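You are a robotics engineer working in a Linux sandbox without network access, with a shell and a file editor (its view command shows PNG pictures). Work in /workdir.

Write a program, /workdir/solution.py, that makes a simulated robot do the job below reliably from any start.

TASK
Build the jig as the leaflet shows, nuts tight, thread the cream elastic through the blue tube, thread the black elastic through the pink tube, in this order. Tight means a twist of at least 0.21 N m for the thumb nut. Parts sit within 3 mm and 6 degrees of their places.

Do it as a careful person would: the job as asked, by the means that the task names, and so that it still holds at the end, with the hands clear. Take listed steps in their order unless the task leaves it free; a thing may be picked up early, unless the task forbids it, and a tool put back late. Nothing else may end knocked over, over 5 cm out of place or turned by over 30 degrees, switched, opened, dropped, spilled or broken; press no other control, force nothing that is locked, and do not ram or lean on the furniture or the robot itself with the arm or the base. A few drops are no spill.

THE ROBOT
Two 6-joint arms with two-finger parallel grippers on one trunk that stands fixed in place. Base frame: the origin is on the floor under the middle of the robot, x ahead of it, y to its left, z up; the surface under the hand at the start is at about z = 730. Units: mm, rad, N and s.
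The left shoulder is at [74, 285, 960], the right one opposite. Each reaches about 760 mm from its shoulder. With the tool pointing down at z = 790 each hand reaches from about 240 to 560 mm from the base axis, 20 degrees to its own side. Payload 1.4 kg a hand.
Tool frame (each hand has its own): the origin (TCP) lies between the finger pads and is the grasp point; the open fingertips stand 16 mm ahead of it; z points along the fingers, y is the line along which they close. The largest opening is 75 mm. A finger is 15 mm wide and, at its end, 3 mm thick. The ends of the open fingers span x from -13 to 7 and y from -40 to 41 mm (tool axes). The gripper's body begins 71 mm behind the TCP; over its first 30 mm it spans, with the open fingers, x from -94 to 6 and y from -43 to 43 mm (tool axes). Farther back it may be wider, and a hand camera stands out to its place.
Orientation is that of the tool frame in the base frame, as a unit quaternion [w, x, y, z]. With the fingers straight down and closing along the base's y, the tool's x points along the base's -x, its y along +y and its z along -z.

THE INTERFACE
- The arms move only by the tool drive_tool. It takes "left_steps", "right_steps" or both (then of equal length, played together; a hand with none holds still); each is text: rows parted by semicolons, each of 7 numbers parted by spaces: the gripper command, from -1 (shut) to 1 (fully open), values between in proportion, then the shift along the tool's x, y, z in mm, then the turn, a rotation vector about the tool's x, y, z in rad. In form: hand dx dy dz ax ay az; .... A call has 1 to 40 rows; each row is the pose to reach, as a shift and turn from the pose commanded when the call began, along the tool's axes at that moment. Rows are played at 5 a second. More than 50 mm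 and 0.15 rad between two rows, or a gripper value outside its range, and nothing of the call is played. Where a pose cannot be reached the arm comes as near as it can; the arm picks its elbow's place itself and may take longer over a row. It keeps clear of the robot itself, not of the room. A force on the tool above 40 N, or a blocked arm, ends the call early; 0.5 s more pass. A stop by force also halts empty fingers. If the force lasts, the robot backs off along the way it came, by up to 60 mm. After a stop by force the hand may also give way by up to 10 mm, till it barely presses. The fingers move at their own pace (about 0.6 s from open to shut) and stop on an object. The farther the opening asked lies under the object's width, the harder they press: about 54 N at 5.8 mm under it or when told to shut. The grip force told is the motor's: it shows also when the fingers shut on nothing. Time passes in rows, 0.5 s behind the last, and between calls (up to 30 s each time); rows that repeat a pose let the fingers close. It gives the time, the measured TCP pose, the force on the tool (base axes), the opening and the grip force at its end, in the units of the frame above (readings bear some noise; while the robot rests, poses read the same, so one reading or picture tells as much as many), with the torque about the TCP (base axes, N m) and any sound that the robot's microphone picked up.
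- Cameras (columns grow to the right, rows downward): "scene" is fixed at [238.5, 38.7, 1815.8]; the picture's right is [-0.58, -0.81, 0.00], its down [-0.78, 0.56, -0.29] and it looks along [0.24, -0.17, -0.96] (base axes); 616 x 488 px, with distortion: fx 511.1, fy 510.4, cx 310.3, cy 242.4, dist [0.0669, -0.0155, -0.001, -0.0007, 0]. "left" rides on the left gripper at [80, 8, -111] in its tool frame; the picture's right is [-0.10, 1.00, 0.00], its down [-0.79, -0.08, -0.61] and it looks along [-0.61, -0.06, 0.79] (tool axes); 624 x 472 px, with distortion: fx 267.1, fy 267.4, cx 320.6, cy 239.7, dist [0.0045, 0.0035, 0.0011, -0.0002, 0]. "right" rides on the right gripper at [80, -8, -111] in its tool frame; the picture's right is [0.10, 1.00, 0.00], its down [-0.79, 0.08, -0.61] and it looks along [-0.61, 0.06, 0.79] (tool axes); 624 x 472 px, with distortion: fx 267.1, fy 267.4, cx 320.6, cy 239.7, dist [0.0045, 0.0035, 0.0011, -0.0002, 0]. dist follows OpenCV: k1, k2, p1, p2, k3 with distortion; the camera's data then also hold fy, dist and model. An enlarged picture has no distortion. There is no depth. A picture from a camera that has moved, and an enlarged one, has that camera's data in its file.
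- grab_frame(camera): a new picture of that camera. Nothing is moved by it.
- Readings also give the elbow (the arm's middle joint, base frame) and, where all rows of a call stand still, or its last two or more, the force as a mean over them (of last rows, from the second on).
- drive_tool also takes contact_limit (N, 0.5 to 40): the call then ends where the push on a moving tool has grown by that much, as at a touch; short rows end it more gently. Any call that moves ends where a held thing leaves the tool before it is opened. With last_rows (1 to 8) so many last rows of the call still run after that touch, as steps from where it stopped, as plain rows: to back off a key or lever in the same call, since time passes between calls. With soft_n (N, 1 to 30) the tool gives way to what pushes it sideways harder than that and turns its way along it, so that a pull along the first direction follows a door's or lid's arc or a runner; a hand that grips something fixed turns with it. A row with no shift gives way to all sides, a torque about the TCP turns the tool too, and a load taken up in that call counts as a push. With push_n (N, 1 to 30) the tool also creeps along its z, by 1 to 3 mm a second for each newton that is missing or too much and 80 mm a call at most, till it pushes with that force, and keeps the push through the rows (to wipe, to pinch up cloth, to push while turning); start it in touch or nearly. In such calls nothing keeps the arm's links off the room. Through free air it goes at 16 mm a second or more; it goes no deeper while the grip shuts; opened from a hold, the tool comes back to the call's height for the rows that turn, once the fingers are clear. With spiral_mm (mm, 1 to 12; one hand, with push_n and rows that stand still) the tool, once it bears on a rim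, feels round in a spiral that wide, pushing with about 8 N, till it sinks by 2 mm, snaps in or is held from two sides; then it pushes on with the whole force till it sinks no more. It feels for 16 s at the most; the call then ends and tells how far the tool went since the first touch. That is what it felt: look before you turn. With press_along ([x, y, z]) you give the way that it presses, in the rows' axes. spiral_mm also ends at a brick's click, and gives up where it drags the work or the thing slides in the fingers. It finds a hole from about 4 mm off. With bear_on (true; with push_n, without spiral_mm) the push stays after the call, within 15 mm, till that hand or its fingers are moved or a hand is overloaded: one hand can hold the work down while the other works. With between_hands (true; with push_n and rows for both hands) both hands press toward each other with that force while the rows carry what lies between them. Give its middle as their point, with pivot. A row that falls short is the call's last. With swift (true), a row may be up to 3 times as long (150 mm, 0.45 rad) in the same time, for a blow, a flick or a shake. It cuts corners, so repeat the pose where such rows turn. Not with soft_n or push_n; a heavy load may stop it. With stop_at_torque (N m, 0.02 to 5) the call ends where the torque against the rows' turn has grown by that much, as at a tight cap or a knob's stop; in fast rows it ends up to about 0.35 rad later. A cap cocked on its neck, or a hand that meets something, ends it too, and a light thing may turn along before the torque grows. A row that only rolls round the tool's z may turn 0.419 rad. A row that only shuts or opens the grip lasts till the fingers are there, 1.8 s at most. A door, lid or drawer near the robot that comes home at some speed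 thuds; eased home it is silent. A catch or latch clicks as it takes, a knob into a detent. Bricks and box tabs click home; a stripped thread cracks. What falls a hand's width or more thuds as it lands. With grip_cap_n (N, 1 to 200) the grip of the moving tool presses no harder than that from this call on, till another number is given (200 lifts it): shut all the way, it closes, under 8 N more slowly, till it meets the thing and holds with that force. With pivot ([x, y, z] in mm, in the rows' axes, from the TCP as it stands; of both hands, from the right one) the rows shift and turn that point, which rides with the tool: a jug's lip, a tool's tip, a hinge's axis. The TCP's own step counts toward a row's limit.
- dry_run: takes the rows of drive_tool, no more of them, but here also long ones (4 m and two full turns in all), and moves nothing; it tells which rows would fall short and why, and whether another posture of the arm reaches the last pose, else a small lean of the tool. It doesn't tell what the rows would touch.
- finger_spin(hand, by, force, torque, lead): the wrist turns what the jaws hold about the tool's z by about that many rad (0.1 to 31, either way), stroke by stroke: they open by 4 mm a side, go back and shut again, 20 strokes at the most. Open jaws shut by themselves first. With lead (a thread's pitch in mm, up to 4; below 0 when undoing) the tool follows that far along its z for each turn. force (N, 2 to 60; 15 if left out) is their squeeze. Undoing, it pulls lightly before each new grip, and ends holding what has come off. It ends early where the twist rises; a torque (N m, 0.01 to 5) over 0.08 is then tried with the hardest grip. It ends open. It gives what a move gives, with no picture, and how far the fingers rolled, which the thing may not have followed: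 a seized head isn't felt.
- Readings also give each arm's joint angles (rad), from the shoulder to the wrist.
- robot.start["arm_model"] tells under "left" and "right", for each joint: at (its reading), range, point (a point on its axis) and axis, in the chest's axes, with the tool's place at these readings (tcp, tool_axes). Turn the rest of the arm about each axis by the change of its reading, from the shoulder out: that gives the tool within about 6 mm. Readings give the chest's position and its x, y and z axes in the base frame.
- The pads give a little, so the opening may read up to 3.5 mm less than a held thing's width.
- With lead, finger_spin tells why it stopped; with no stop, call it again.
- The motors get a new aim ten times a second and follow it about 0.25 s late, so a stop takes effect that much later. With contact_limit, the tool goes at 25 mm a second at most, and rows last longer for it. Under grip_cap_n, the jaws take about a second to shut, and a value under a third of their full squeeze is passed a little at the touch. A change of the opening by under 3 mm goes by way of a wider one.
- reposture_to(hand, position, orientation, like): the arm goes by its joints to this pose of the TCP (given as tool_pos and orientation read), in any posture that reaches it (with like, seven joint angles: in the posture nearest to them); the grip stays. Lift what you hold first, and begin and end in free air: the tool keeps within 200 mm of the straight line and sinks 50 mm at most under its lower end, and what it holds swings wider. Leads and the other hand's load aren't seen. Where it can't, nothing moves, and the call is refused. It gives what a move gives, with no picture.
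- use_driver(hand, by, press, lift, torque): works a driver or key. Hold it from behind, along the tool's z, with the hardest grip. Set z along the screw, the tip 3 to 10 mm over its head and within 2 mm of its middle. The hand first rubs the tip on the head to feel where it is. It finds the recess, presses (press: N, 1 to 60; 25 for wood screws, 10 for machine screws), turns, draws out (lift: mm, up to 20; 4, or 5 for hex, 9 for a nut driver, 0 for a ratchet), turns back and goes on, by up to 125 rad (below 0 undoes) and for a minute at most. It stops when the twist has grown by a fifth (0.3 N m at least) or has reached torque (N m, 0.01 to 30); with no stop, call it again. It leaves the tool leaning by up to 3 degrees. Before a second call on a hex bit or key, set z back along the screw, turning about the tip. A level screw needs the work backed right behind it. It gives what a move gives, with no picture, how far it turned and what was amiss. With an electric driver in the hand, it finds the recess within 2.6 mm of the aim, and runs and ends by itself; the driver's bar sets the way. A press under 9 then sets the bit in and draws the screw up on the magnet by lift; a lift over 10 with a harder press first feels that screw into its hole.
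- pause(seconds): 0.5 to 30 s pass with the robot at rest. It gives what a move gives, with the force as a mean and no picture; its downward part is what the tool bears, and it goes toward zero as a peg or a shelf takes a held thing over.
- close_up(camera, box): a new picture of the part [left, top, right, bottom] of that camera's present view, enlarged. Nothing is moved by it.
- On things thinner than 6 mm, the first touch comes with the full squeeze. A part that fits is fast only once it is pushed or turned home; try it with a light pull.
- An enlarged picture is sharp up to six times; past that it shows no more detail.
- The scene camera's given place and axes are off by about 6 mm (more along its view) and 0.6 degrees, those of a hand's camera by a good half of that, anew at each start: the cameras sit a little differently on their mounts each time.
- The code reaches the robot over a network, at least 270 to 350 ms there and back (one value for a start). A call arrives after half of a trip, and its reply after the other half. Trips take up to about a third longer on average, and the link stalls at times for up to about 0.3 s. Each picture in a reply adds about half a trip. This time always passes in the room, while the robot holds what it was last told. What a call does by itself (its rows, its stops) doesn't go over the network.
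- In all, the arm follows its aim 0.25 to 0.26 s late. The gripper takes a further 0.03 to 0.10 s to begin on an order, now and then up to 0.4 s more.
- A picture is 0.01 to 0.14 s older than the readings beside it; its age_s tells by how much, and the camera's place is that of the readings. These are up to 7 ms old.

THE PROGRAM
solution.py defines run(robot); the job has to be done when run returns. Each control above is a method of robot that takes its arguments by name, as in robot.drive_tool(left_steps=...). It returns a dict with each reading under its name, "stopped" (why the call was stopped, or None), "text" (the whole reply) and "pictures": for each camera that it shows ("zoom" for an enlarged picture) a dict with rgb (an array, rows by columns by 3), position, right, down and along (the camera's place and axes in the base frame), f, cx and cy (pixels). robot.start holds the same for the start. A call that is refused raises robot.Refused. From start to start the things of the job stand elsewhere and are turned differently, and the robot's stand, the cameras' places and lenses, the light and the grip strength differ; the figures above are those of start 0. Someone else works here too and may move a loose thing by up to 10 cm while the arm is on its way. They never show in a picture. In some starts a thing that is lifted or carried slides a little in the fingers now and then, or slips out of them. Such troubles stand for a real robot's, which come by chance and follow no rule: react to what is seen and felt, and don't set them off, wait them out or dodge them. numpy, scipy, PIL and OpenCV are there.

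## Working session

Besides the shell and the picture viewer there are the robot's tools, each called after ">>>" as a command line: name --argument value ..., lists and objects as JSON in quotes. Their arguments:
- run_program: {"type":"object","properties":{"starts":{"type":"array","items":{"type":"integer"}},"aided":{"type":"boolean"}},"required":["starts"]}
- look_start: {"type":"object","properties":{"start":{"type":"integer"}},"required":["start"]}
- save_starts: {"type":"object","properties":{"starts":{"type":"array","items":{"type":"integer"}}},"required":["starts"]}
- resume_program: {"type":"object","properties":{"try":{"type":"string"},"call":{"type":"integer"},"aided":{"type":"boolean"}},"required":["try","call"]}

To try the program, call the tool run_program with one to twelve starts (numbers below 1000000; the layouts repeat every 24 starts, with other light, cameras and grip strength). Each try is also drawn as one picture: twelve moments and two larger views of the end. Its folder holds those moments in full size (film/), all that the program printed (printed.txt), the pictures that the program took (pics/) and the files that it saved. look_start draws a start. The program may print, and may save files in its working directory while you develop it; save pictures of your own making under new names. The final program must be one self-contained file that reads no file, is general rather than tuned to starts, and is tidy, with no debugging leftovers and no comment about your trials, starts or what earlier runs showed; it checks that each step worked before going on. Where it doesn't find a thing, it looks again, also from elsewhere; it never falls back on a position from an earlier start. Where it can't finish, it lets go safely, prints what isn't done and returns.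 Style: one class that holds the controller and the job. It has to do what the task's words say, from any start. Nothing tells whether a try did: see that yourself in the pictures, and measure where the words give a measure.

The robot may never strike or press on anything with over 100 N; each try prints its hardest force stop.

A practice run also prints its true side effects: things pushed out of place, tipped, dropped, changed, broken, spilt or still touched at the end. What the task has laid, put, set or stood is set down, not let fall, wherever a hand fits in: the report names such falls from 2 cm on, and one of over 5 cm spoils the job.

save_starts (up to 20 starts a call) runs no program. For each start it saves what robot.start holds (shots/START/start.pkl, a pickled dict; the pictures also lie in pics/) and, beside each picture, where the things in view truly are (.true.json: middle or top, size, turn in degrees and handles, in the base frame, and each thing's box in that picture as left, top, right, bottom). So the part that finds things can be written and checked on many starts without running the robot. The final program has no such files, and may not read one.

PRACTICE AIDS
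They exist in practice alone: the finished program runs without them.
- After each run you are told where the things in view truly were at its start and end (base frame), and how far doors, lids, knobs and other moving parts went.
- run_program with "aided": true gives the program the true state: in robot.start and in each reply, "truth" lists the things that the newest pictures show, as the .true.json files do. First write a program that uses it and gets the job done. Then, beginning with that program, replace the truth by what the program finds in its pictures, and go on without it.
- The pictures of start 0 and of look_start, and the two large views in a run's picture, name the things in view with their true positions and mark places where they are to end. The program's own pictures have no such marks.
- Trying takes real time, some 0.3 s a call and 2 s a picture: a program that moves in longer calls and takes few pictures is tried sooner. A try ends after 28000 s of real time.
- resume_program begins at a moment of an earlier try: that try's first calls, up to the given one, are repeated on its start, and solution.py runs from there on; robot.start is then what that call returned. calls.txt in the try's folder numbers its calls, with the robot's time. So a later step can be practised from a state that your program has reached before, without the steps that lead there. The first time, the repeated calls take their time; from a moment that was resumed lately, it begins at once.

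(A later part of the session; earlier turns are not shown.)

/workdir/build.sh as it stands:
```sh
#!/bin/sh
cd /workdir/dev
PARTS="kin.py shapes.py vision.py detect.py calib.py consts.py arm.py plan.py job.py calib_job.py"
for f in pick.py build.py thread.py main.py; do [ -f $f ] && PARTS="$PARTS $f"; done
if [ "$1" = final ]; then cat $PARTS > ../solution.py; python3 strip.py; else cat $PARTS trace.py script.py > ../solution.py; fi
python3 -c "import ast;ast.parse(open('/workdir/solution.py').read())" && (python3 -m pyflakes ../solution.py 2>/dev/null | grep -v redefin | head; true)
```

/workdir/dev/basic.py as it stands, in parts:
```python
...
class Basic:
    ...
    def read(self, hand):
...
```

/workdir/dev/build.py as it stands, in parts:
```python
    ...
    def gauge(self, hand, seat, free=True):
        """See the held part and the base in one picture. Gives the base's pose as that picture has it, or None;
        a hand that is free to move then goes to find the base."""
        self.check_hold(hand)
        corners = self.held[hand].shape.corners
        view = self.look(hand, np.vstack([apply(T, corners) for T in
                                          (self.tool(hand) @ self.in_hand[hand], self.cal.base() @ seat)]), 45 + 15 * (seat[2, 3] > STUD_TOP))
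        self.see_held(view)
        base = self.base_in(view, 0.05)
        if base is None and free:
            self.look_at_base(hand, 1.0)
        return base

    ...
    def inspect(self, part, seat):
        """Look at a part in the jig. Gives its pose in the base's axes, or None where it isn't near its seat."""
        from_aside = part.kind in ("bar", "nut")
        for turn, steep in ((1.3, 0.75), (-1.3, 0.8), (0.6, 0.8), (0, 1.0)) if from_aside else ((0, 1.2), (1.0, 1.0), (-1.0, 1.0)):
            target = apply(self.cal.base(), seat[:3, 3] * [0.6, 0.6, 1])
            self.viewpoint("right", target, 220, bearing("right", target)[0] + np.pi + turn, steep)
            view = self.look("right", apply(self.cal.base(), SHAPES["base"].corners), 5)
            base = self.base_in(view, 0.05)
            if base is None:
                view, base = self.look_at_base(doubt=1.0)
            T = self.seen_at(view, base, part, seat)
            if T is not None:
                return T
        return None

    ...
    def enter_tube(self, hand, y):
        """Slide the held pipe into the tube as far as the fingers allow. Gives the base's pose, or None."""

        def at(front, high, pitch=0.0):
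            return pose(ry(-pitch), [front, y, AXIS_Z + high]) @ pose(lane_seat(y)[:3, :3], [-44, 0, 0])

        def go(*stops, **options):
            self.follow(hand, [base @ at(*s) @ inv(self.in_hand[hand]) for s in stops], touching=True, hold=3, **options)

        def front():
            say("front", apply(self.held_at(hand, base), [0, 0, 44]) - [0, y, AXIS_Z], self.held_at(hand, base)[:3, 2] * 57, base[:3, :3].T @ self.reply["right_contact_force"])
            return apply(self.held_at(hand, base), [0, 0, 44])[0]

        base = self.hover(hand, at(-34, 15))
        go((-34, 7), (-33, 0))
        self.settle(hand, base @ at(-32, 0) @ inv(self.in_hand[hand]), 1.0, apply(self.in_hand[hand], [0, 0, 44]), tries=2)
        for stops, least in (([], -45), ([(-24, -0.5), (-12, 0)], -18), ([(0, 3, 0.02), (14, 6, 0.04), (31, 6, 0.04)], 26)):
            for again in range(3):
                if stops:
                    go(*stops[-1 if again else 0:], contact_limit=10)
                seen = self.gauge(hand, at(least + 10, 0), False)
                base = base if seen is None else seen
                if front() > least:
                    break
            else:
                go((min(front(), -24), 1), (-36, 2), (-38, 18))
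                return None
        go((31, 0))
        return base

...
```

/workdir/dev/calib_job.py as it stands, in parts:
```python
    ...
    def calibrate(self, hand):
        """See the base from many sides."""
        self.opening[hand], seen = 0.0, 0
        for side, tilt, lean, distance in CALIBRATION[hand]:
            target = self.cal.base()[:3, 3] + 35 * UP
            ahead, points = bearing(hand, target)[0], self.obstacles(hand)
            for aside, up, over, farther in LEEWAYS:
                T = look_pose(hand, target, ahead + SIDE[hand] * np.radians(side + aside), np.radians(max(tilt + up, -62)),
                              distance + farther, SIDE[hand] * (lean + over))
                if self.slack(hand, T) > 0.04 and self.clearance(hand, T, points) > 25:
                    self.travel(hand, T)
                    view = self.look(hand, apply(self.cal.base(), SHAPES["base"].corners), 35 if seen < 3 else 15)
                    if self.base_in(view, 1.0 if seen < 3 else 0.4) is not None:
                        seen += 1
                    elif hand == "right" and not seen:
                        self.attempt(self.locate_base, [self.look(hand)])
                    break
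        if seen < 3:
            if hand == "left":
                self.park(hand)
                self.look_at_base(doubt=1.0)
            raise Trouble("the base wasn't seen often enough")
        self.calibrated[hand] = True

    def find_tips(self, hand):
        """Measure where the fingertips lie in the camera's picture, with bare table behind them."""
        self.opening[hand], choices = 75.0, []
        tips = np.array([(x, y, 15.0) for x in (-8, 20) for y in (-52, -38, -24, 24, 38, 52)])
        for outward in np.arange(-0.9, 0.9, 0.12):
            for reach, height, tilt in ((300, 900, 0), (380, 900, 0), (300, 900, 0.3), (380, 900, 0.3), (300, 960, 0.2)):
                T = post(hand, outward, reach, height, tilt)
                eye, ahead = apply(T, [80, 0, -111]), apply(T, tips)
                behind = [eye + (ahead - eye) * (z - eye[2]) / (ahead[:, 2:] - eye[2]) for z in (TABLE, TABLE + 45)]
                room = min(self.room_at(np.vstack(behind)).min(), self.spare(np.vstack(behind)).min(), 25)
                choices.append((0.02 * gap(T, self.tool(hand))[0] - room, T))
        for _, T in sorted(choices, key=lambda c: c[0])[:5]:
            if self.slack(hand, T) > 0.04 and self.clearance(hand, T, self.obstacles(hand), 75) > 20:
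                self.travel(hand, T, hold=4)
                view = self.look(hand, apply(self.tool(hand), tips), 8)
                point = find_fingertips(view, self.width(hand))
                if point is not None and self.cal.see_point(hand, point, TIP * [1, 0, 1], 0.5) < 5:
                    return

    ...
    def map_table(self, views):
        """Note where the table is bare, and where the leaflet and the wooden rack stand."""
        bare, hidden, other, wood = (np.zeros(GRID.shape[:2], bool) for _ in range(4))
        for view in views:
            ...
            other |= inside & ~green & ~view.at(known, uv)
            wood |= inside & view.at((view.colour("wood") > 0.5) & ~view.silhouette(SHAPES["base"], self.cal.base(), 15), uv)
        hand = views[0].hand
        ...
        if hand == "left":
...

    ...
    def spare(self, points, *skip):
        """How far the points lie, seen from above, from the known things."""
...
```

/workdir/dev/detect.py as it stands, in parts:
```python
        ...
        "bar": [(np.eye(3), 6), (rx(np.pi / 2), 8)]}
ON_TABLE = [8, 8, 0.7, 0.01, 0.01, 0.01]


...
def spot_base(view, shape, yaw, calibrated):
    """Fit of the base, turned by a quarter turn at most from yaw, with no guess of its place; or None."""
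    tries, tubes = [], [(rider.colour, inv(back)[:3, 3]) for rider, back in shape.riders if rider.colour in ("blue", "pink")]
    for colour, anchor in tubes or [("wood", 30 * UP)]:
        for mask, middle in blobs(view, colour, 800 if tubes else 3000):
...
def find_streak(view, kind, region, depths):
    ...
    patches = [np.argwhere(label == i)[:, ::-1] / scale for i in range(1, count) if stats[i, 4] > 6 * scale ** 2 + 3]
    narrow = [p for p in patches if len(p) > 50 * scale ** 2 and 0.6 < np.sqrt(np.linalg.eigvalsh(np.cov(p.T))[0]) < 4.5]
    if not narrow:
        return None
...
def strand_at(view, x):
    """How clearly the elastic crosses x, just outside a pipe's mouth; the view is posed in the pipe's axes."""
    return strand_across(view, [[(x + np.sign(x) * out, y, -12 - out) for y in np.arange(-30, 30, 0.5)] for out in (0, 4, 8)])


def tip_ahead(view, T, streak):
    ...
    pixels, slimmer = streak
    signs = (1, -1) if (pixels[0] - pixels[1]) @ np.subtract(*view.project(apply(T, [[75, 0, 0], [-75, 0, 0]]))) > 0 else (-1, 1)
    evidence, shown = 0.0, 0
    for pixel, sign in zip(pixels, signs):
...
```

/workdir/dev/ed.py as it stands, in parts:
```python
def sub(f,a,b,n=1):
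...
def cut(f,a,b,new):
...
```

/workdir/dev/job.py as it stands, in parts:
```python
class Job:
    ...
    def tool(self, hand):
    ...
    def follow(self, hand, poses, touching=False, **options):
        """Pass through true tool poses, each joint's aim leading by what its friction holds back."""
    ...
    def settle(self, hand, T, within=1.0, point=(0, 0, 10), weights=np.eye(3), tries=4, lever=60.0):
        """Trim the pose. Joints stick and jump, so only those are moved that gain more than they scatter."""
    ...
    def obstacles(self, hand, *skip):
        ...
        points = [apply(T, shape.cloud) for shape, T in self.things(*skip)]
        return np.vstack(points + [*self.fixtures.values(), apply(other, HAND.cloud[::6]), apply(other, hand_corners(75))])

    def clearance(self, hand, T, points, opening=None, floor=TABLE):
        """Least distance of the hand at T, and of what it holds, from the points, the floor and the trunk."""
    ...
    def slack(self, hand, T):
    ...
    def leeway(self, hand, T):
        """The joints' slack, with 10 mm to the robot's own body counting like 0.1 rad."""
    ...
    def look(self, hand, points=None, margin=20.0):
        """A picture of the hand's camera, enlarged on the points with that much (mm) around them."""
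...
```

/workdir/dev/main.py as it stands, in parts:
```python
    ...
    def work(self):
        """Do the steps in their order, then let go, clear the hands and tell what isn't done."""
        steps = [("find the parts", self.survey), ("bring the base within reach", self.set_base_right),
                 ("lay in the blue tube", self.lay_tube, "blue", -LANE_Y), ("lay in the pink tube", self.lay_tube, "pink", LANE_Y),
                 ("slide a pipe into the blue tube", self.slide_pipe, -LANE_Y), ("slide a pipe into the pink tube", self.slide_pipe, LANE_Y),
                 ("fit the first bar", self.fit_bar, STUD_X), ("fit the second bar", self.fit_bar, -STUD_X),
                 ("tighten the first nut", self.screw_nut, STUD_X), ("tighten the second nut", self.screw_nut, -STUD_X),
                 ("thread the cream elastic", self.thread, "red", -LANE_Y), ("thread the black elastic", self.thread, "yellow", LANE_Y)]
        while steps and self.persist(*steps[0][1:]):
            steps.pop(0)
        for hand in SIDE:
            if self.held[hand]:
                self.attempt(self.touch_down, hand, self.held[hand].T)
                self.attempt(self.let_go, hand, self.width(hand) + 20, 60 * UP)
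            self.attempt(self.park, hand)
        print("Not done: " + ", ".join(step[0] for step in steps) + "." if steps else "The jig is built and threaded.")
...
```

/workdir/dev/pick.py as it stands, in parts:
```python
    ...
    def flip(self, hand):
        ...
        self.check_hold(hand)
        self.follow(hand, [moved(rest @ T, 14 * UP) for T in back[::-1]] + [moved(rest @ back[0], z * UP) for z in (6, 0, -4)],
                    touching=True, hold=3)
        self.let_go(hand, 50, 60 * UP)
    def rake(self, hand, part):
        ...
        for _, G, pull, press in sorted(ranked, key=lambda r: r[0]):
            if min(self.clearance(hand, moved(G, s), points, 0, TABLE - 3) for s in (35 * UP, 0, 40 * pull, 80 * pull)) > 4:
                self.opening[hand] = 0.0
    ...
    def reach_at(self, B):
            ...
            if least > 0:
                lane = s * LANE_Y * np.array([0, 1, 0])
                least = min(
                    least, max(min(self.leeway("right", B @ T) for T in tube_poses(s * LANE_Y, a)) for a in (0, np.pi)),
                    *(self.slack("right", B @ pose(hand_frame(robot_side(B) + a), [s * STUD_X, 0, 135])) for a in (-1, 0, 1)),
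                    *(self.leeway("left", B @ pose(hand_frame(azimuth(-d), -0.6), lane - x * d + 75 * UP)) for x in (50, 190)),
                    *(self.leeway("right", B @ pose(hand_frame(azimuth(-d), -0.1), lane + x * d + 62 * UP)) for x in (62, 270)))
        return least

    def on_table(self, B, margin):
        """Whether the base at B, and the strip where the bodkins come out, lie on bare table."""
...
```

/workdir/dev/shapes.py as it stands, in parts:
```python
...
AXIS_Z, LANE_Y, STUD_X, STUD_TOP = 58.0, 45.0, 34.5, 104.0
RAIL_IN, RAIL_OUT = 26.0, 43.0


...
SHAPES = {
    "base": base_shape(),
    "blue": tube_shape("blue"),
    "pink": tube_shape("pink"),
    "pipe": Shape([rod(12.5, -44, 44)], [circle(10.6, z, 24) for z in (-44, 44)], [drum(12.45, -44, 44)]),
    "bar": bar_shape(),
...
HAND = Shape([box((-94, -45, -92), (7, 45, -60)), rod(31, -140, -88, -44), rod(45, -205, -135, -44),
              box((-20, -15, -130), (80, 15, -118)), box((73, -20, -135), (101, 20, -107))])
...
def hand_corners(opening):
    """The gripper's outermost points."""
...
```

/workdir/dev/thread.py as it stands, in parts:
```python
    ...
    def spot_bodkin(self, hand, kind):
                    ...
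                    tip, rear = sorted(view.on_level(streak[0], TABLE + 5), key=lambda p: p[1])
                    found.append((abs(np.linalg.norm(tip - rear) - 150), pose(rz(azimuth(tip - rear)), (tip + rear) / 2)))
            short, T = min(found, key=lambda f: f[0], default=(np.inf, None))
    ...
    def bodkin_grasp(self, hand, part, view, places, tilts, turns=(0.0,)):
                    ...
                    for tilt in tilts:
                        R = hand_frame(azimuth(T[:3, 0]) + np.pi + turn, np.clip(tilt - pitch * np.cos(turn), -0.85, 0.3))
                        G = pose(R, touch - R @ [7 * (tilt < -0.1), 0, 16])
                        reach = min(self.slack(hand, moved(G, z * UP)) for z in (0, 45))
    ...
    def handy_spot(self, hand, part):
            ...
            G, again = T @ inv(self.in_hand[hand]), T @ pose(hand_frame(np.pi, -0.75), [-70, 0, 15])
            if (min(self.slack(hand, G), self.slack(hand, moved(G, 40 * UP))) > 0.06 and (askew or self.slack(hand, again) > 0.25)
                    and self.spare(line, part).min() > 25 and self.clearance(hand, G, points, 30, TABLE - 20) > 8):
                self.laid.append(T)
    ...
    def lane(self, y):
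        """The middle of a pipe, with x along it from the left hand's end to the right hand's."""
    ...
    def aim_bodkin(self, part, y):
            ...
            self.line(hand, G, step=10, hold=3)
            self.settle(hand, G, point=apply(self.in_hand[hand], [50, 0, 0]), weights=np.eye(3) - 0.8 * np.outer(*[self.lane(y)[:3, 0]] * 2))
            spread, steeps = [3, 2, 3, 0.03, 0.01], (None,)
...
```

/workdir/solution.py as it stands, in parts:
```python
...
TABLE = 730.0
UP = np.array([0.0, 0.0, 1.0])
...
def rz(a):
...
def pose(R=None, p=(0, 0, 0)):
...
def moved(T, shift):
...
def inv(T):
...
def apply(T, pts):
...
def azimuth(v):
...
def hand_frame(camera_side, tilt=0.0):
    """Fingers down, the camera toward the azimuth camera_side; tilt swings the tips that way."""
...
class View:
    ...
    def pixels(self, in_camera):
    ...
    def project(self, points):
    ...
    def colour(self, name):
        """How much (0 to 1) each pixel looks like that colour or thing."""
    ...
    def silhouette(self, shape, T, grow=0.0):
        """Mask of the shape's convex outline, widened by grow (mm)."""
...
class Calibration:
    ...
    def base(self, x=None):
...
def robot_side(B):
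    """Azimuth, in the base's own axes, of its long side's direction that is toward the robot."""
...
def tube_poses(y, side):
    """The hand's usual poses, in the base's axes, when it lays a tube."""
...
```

```bash
cd /workdir/dev && grep -n "RAIL_IN\|RAIL_OUT\|ON_TABLE" *.py | grep -v "^shapes\|^detect" ; python3 - <<'E'
from ed import *
sub('shapes.py','RAIL_IN, RAIL_OUT = 26.0, 43.0\n','')
sub('detect.py','ON_TABLE = [8, 8, 0.7, 0.01, 0.01, 0.01]\n','')
sub('detect.py','''    tries, tubes = [], [(rider.colour, inv(back)[:3, 3]) for rider, back in shape.riders if rider.colour in ("blue", "pink")]
''','''    tubes = [(rider.colour, inv(back)[:3, 3]) for rider, back in shape.riders if rider.colour in ("blue", "pink")]
    tries = []
''')
sub('detect.py','''    narrow = [p for p in patches if len(p) > 50 * scale ** 2 and 0.6 <''','''    narrow = [p for p in patches
              if len(p) > 50 * scale ** 2 and 0.6 <''')
sub('detect.py','''np.arange(-30, 30, 0.5)] for out in (0, 4, 8)])''','''np.arange(-30, 30, 0.5)]
                                for out in (0, 4, 8)])''')
sub('detect.py','''    signs = (1, -1) if (pixels[0] - pixels[1]) @ np.subtract(*view.project(apply(T, [[75, 0, 0], [-75, 0, 0]]))) > 0 else (-1, 1)
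''','''    drawn = view.project(apply(T, [[75, 0, 0], [-75, 0, 0]]))
    signs = (1, -1) if (pixels[0] - pixels[1]) @ (drawn[0] - drawn[1]) > 0 else (-1, 1)
''')
sub('job.py','''        return np.vstack(points + [*self.fixtures.values(), apply(other, HAND.cloud[::6]), apply(other, hand_corners(75))])''','''        points += [*self.fixtures.values(), apply(other, HAND.cloud[::6]), apply(other, hand_corners(75))]
        return np.vstack(points)''')
sub('calib_job.py','''np.radians(side + aside), np.radians(max(tilt + up, -62)),
                              distance + farther,''','''np.radians(side + aside),
                              np.radians(max(tilt + up, -62)), distance + farther,''')
sub('calib_job.py','''        for outward in np.arange(-0.9, 0.9, 0.12):
            for reach, height, tilt in ((300, 900, 0), (380, 900, 0), (300, 900, 0.3), (380, 900, 0.3), (300, 960, 0.2)):''','''        posts = (300, 900, 0), (380, 900, 0), (300, 900, 0.3), (380, 900, 0.3), (300, 960, 0.2)
        for outward in np.arange(-0.9, 0.9, 0.12):
            for reach, height, tilt in posts:''')
sub('calib_job.py','''            wood |= inside & view.at((view.colour("wood") > 0.5) & ~view.silhouette(SHAPES["base"], self.cal.base(), 15), uv)''','''            base = view.silhouette(SHAPES["base"], self.cal.base(), 15)
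            wood |= inside & view.at((view.colour("wood") > 0.5) & ~base, uv)''')
sub('pick.py','''        self.follow(hand, [moved(rest @ T, 14 * UP) for T in back[::-1]] + [moved(rest @ back[0], z * UP) for z in (6, 0, -4)],
                    touching=True, hold=3)''','''        self.follow(hand, [moved(rest @ T, 14 * UP) for T in back[::-1]]
                    + [moved(rest @ back[0], z * UP) for z in (6, 0, -4)], touching=True, hold=3)''')
sub('pick.py','''            if min(self.clearance(hand, moved(G, s), points, 0, TABLE - 3) for s in (35 * UP, 0, 40 * pull, 80 * pull)) > 4:''','''            shifts = 35 * UP, 0, 40 * pull, 80 * pull
            if min(self.clearance(hand, moved(G, s), points, 0, TABLE - 3) for s in shifts) > 4:''')
cut('pick.py','''                lane = s * LANE_Y * np.array([0, 1, 0])''','''        return least

    def on_table''','''                lane = s * LANE_Y * np.array([0, 1, 0])
                turning = [pose(hand_frame(robot_side(B) + a), [s * STUD_X, 0, 135]) for a in (-1, 0, 1)]
                feeding = [pose(hand_frame(azimuth(-d), -0.6), lane - x * d + 75 * UP) for x in (50, 190)]
                drawing = [pose(hand_frame(azimuth(-d), -0.1), lane + x * d + 62 * UP) for x in (62, 270)]
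                laying = max(min(self.leeway("right", B @ T) for T in tube_poses(s * LANE_Y, a)) for a in (0, np.pi))
                least = min(least, laying, *(self.slack("right", B @ T) for T in turning),
                            *(self.leeway("left", B @ T) for T in feeding),
                            *(self.leeway("right", B @ T) for T in drawing))
''')
sub('build.py','''        view = self.look(hand, np.vstack([apply(T, corners) for T in
                                          (self.tool(hand) @ self.in_hand[hand], self.cal.base() @ seat)]), 45 + 15 * (seat[2, 3] > STUD_TOP))''','''        places = self.tool(hand) @ self.in_hand[hand], self.cal.base() @ seat
        view = self.look(hand, np.vstack([apply(T, corners) for T in places]), 45 + 15 * (seat[2, 3] > STUD_TOP))''')
sub('build.py','''        from_aside = part.kind in ("bar", "nut")
        for turn, steep in ((1.3, 0.75), (-1.3, 0.8), (0.6, 0.8), (0, 1.0)) if from_aside else ((0, 1.2), (1.0, 1.0), (-1.0, 1.0)):''','''        aside, above = ((1.3, 0.75), (-1.3, 0.8), (0.6, 0.8), (0, 1.0)), ((0, 1.2), (1.0, 1.0), (-1.0, 1.0))
        for turn, steep in aside if part.kind in ("bar", "nut") else above:''')
sub('build.py','''        def go(*stops, **options):
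            self.follow(hand, [base @ at(*s) @ inv(self.in_hand[hand]) for s in stops], touching=True, hold=3, **options)
''','''        def tool_at(*stop):
            return base @ at(*stop) @ inv(self.in_hand[hand])

        def go(*stops, **options):
            self.follow(hand, [tool_at(*stop) for stop in stops], touching=True, hold=3, **options)
''')
sub('build.py','''        self.settle(hand, base @ at(-32, 0) @ inv(self.in_hand[hand]), 1.0, apply(self.in_hand[hand], [0, 0, 44]), tries=2)
        for stops, least in (([], -45), ([(-24, -0.5), (-12, 0)], -18), ([(0, 3, 0.02), (14, 6, 0.04), (31, 6, 0.04)], 26)):''','''        self.settle(hand, tool_at(-32, 0), 1.0, apply(self.in_hand[hand], [0, 0, 44]), tries=2)
        legs = ([], -45), ([(-24, -0.5), (-12, 0)], -18), ([(0, 3, 0.02), (14, 6, 0.04), (31, 6, 0.04)], 26)
        for stops, least in legs:''')
sub('thread.py','''                    found.append((abs(np.linalg.norm(tip - rear) - 150), pose(rz(azimuth(tip - rear)), (tip + rear) / 2)))''','''                    T = pose(rz(azimuth(tip - rear)), (tip + rear) / 2)
                    found.append((abs(np.linalg.norm(tip - rear) - 150), T))''')
sub('thread.py','''                        R = hand_frame(azimuth(T[:3, 0]) + np.pi + turn, np.clip(tilt - pitch * np.cos(turn), -0.85, 0.3))''','''                        R = hand_frame(azimuth(T[:3, 0]) + np.pi + turn,
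                                       np.clip(tilt - pitch * np.cos(turn), -0.85, 0.3))''')
sub('thread.py','''> 0.06 and (askew or self.slack(hand, again) > 0.25)
                    and self.spare(line, part).min() > 25 and self.clearance''','''> 0.06
                    and (askew or self.slack(hand, again) > 0.25) and self.spare(line, part).min() > 25
                    and self.clearance''')
sub('thread.py','''            self.settle(hand, G, point=apply(self.in_hand[hand], [50, 0, 0]), weights=np.eye(3) - 0.8 * np.outer(*[self.lane(y)[:3, 0]] * 2))''','''            axis, point = self.lane(y)[:3, 0], apply(self.in_hand[hand], [50, 0, 0])
            self.settle(hand, G, point=point, weights=np.eye(3) - 0.8 * np.outer(axis, axis))''')
cut('main.py','''        steps = [("find''','''        while steps and''','''        steps = [("find the parts", self.survey),
                 ("bring the base within reach", self.set_base_right),
                 ("lay in the blue tube", self.lay_tube, "blue", -LANE_Y),
                 ("lay in the pink tube", self.lay_tube, "pink", LANE_Y),
                 ("slide a pipe into the blue tube", self.slide_pipe, -LANE_Y),
                 ("slide a pipe into the pink tube", self.slide_pipe, LANE_Y),
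                 ("fit the first bar", self.fit_bar, STUD_X),
                 ("fit the second bar", self.fit_bar, -STUD_X),
                 ("tighten the first nut", self.screw_nut, STUD_X),
                 ("tighten the second nut", self.screw_nut, -STUD_X),
                 ("thread the cream elastic", self.thread, "red", -LANE_Y),
                 ("thread the black elastic", self.thread, "yellow", LANE_Y)]
''')
E
cat ed.py; cd ..; ./build.sh final; awk 'length>120{print NR": "$0}' solution.py; sed -n '/def reach_at/,/def on_table/p' solution.py; sed -n '/def work/,$p' solution.py; grep -n "#" solution.py | cut -c1-160
```

```text
def sub(f,a,b,n=1):
    s=open('/workdir/dev/'+f).read(); assert s.count(a)>=1,(f,a); open('/workdir/dev/'+f,'w').write(s.replace(a,b) if n==0 else s.replace(a,b,n))
def cut(f,a,b,new):
    s=open('/workdir/dev/'+f).read(); i=s.index(a); j=len(s) if b is None else s.index(b,i); open('/workdir/dev/'+f,'w').write(s[:i]+new+s[j:])
    def reach_at(self, B):
        """Least joint slack over the poses that the job needs with the base at B."""
        d = heading(exit_side(B))
        least = min(self.leeway("right", B @ T) for y in (-LANE_Y, LANE_Y) for T in pipe_poses(y))
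        for s in (-1, 1):
            if least > 0:
                lane = s * LANE_Y * np.array([0, 1, 0])
                turning = [pose(hand_frame(robot_side(B) + a), [s * STUD_X, 0, 135]) for a in (-1, 0, 1)]
                feeding = [pose(hand_frame(azimuth(-d), -0.6), lane - x * d + 75 * UP) for x in (50, 190)]
                drawing = [pose(hand_frame(azimuth(-d), -0.1), lane + x * d + 62 * UP) for x in (62, 270)]
                laying = max(min(self.leeway("right", B @ T) for T in tube_poses(s * LANE_Y, a)) for a in (0, np.pi))
                least = min(least, laying, *(self.slack("right", B @ T) for T in turning),
                            *(self.leeway("left", B @ T) for T in feeding),
                            *(self.leeway("right", B @ T) for T in drawing))
        return least

    def on_table(self, B, margin):
    def work(self):
        """Do the steps in their order, then let go, clear the hands and tell what isn't done."""
        steps = [("find the parts", self.survey),
                 ("bring the base within reach", self.set_base_right),
                 ("lay in the blue tube", self.lay_tube, "blue", -LANE_Y),
                 ("lay in the pink tube", self.lay_tube, "pink", LANE_Y),
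                 ("slide a pipe into the blue tube", self.slide_pipe, -LANE_Y),
                 ("slide a pipe into the pink tube", self.slide_pipe, LANE_Y),
                 ("fit the first bar", self.fit_bar, STUD_X),
                 ("fit the second bar", self.fit_bar, -STUD_X),
                 ("tighten the first nut", self.screw_nut, STUD_X),
                 ("tighten the second nut", self.screw_nut, -STUD_X),
                 ("thread the cream elastic", self.thread, "red", -LANE_Y),
                 ("thread the black elastic", self.thread, "yellow", LANE_Y)]
        while steps and self.persist(*steps[0][1:]):
            steps.pop(0)
        for hand in SIDE:
            if self.held[hand]:
                self.attempt(self.touch_down, hand, self.held[hand].T)
                self.attempt(self.let_go, hand, self.width(hand) + 20, 60 * UP)
            self.attempt(self.park, hand)
        print("Not done: " + ", ".join(step[0] for step in steps) + "." if steps else "The jig is built and threaded.")


def run(robot):
    Job(robot).work()
18:# ---------------------------------------------------------------- geometry and the arms' kinematics
147:# ---------------------------------------------------------------- the parts' shapes
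328:# A finger in slices along the tool's z: z, its back edge's x, its thickness.
365:# ---------------------------------------------------------------- pictures and model fitting
652:# ---------------------------------------------------------------- finding things
895:# ---------------------------------------------------------------- self-calibration
983:# Posts that the table is seen from: outward, reach, height, tilt.
987:# Places that the base is seen from: side and tilt (degrees), lean, distance.
996:TIGHT = 0.33  # N m as read, which holds up to 0.1 N m of the wrist's own friction
997:# How far a fitted part may be off its seat: spread of the fit, and shifts along its own z to begin from.
1004:# ---------------------------------------------------------------- the controller and the job
1006:# For each joint: how far friction holds it back either way, how far it jumps when it breaks free,
1007:# and the side from which it is brought to rest.
1157:    # ------------------------------------------------------------ readings
1173:    # ------------------------------------------------------------ moving
1270:    # ------------------------------------------------------------ finding a way
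1367:    # ------------------------------------------------------------ looking
1443:    # ------------------------------------------------------------ getting to know the table
1605:    # ------------------------------------------------------------ taking and setting down
1684:            # A nut that lies hub up shows nearly all the edges of one that lies hub down, but not the reverse.
1913:    # ------------------------------------------------------------ moving the base within reach
2046:    # ------------------------------------------------------------ building the jig
2298:                    # The stud's top, which the part rests on, tells how deep the part lies in the fingers.
2424:    # ------------------------------------------------------------ taking a bodkin
2578:    # ------------------------------------------------------------ threading
2742:    # ------------------------------------------------------------ the job as a whole
```

```bash
cd /workdir; cat > dev/lint.py <<'E'
import ast,builtins,symtable,re
s=open('/workdir/solution.py').read()
top=symtable.symtable(s,'s','exec'); g={x.get_name() for x in top.get_symbols() if x.is_assigned() or x.is_imported() or x.is_namespace()}|set(dir(builtins))
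def walk(t):
    for x in t.get_symbols():
        if x.is_global() and x.is_referenced() and x.get_name() not in g: print('undefined',x.get_name(),t.get_name())
    for c in t.get_children(): walk(c)
walk(top)
defs=set(re.findall(r'def (\w+)',s))|set(re.findall(r'self\.(\w+)(?=[\w\., ]* = )',s))|{'FIRST','SPREAD','PLAY'}
print('attrs',set(re.findall(r'self\.(\w+)',s))-defs)
import importlib.util
sp=importlib.util.spec_from_file_location('s','/workdir/solution.py');m=importlib.util.module_from_spec(sp);sp.loader.exec_module(m);print('imports ok')
E
python3 dev/lint.py; grep -n "level=" solution.py; cp solution.py tmp/final_v1.py
```

```text
attrs set()
imports ok
```

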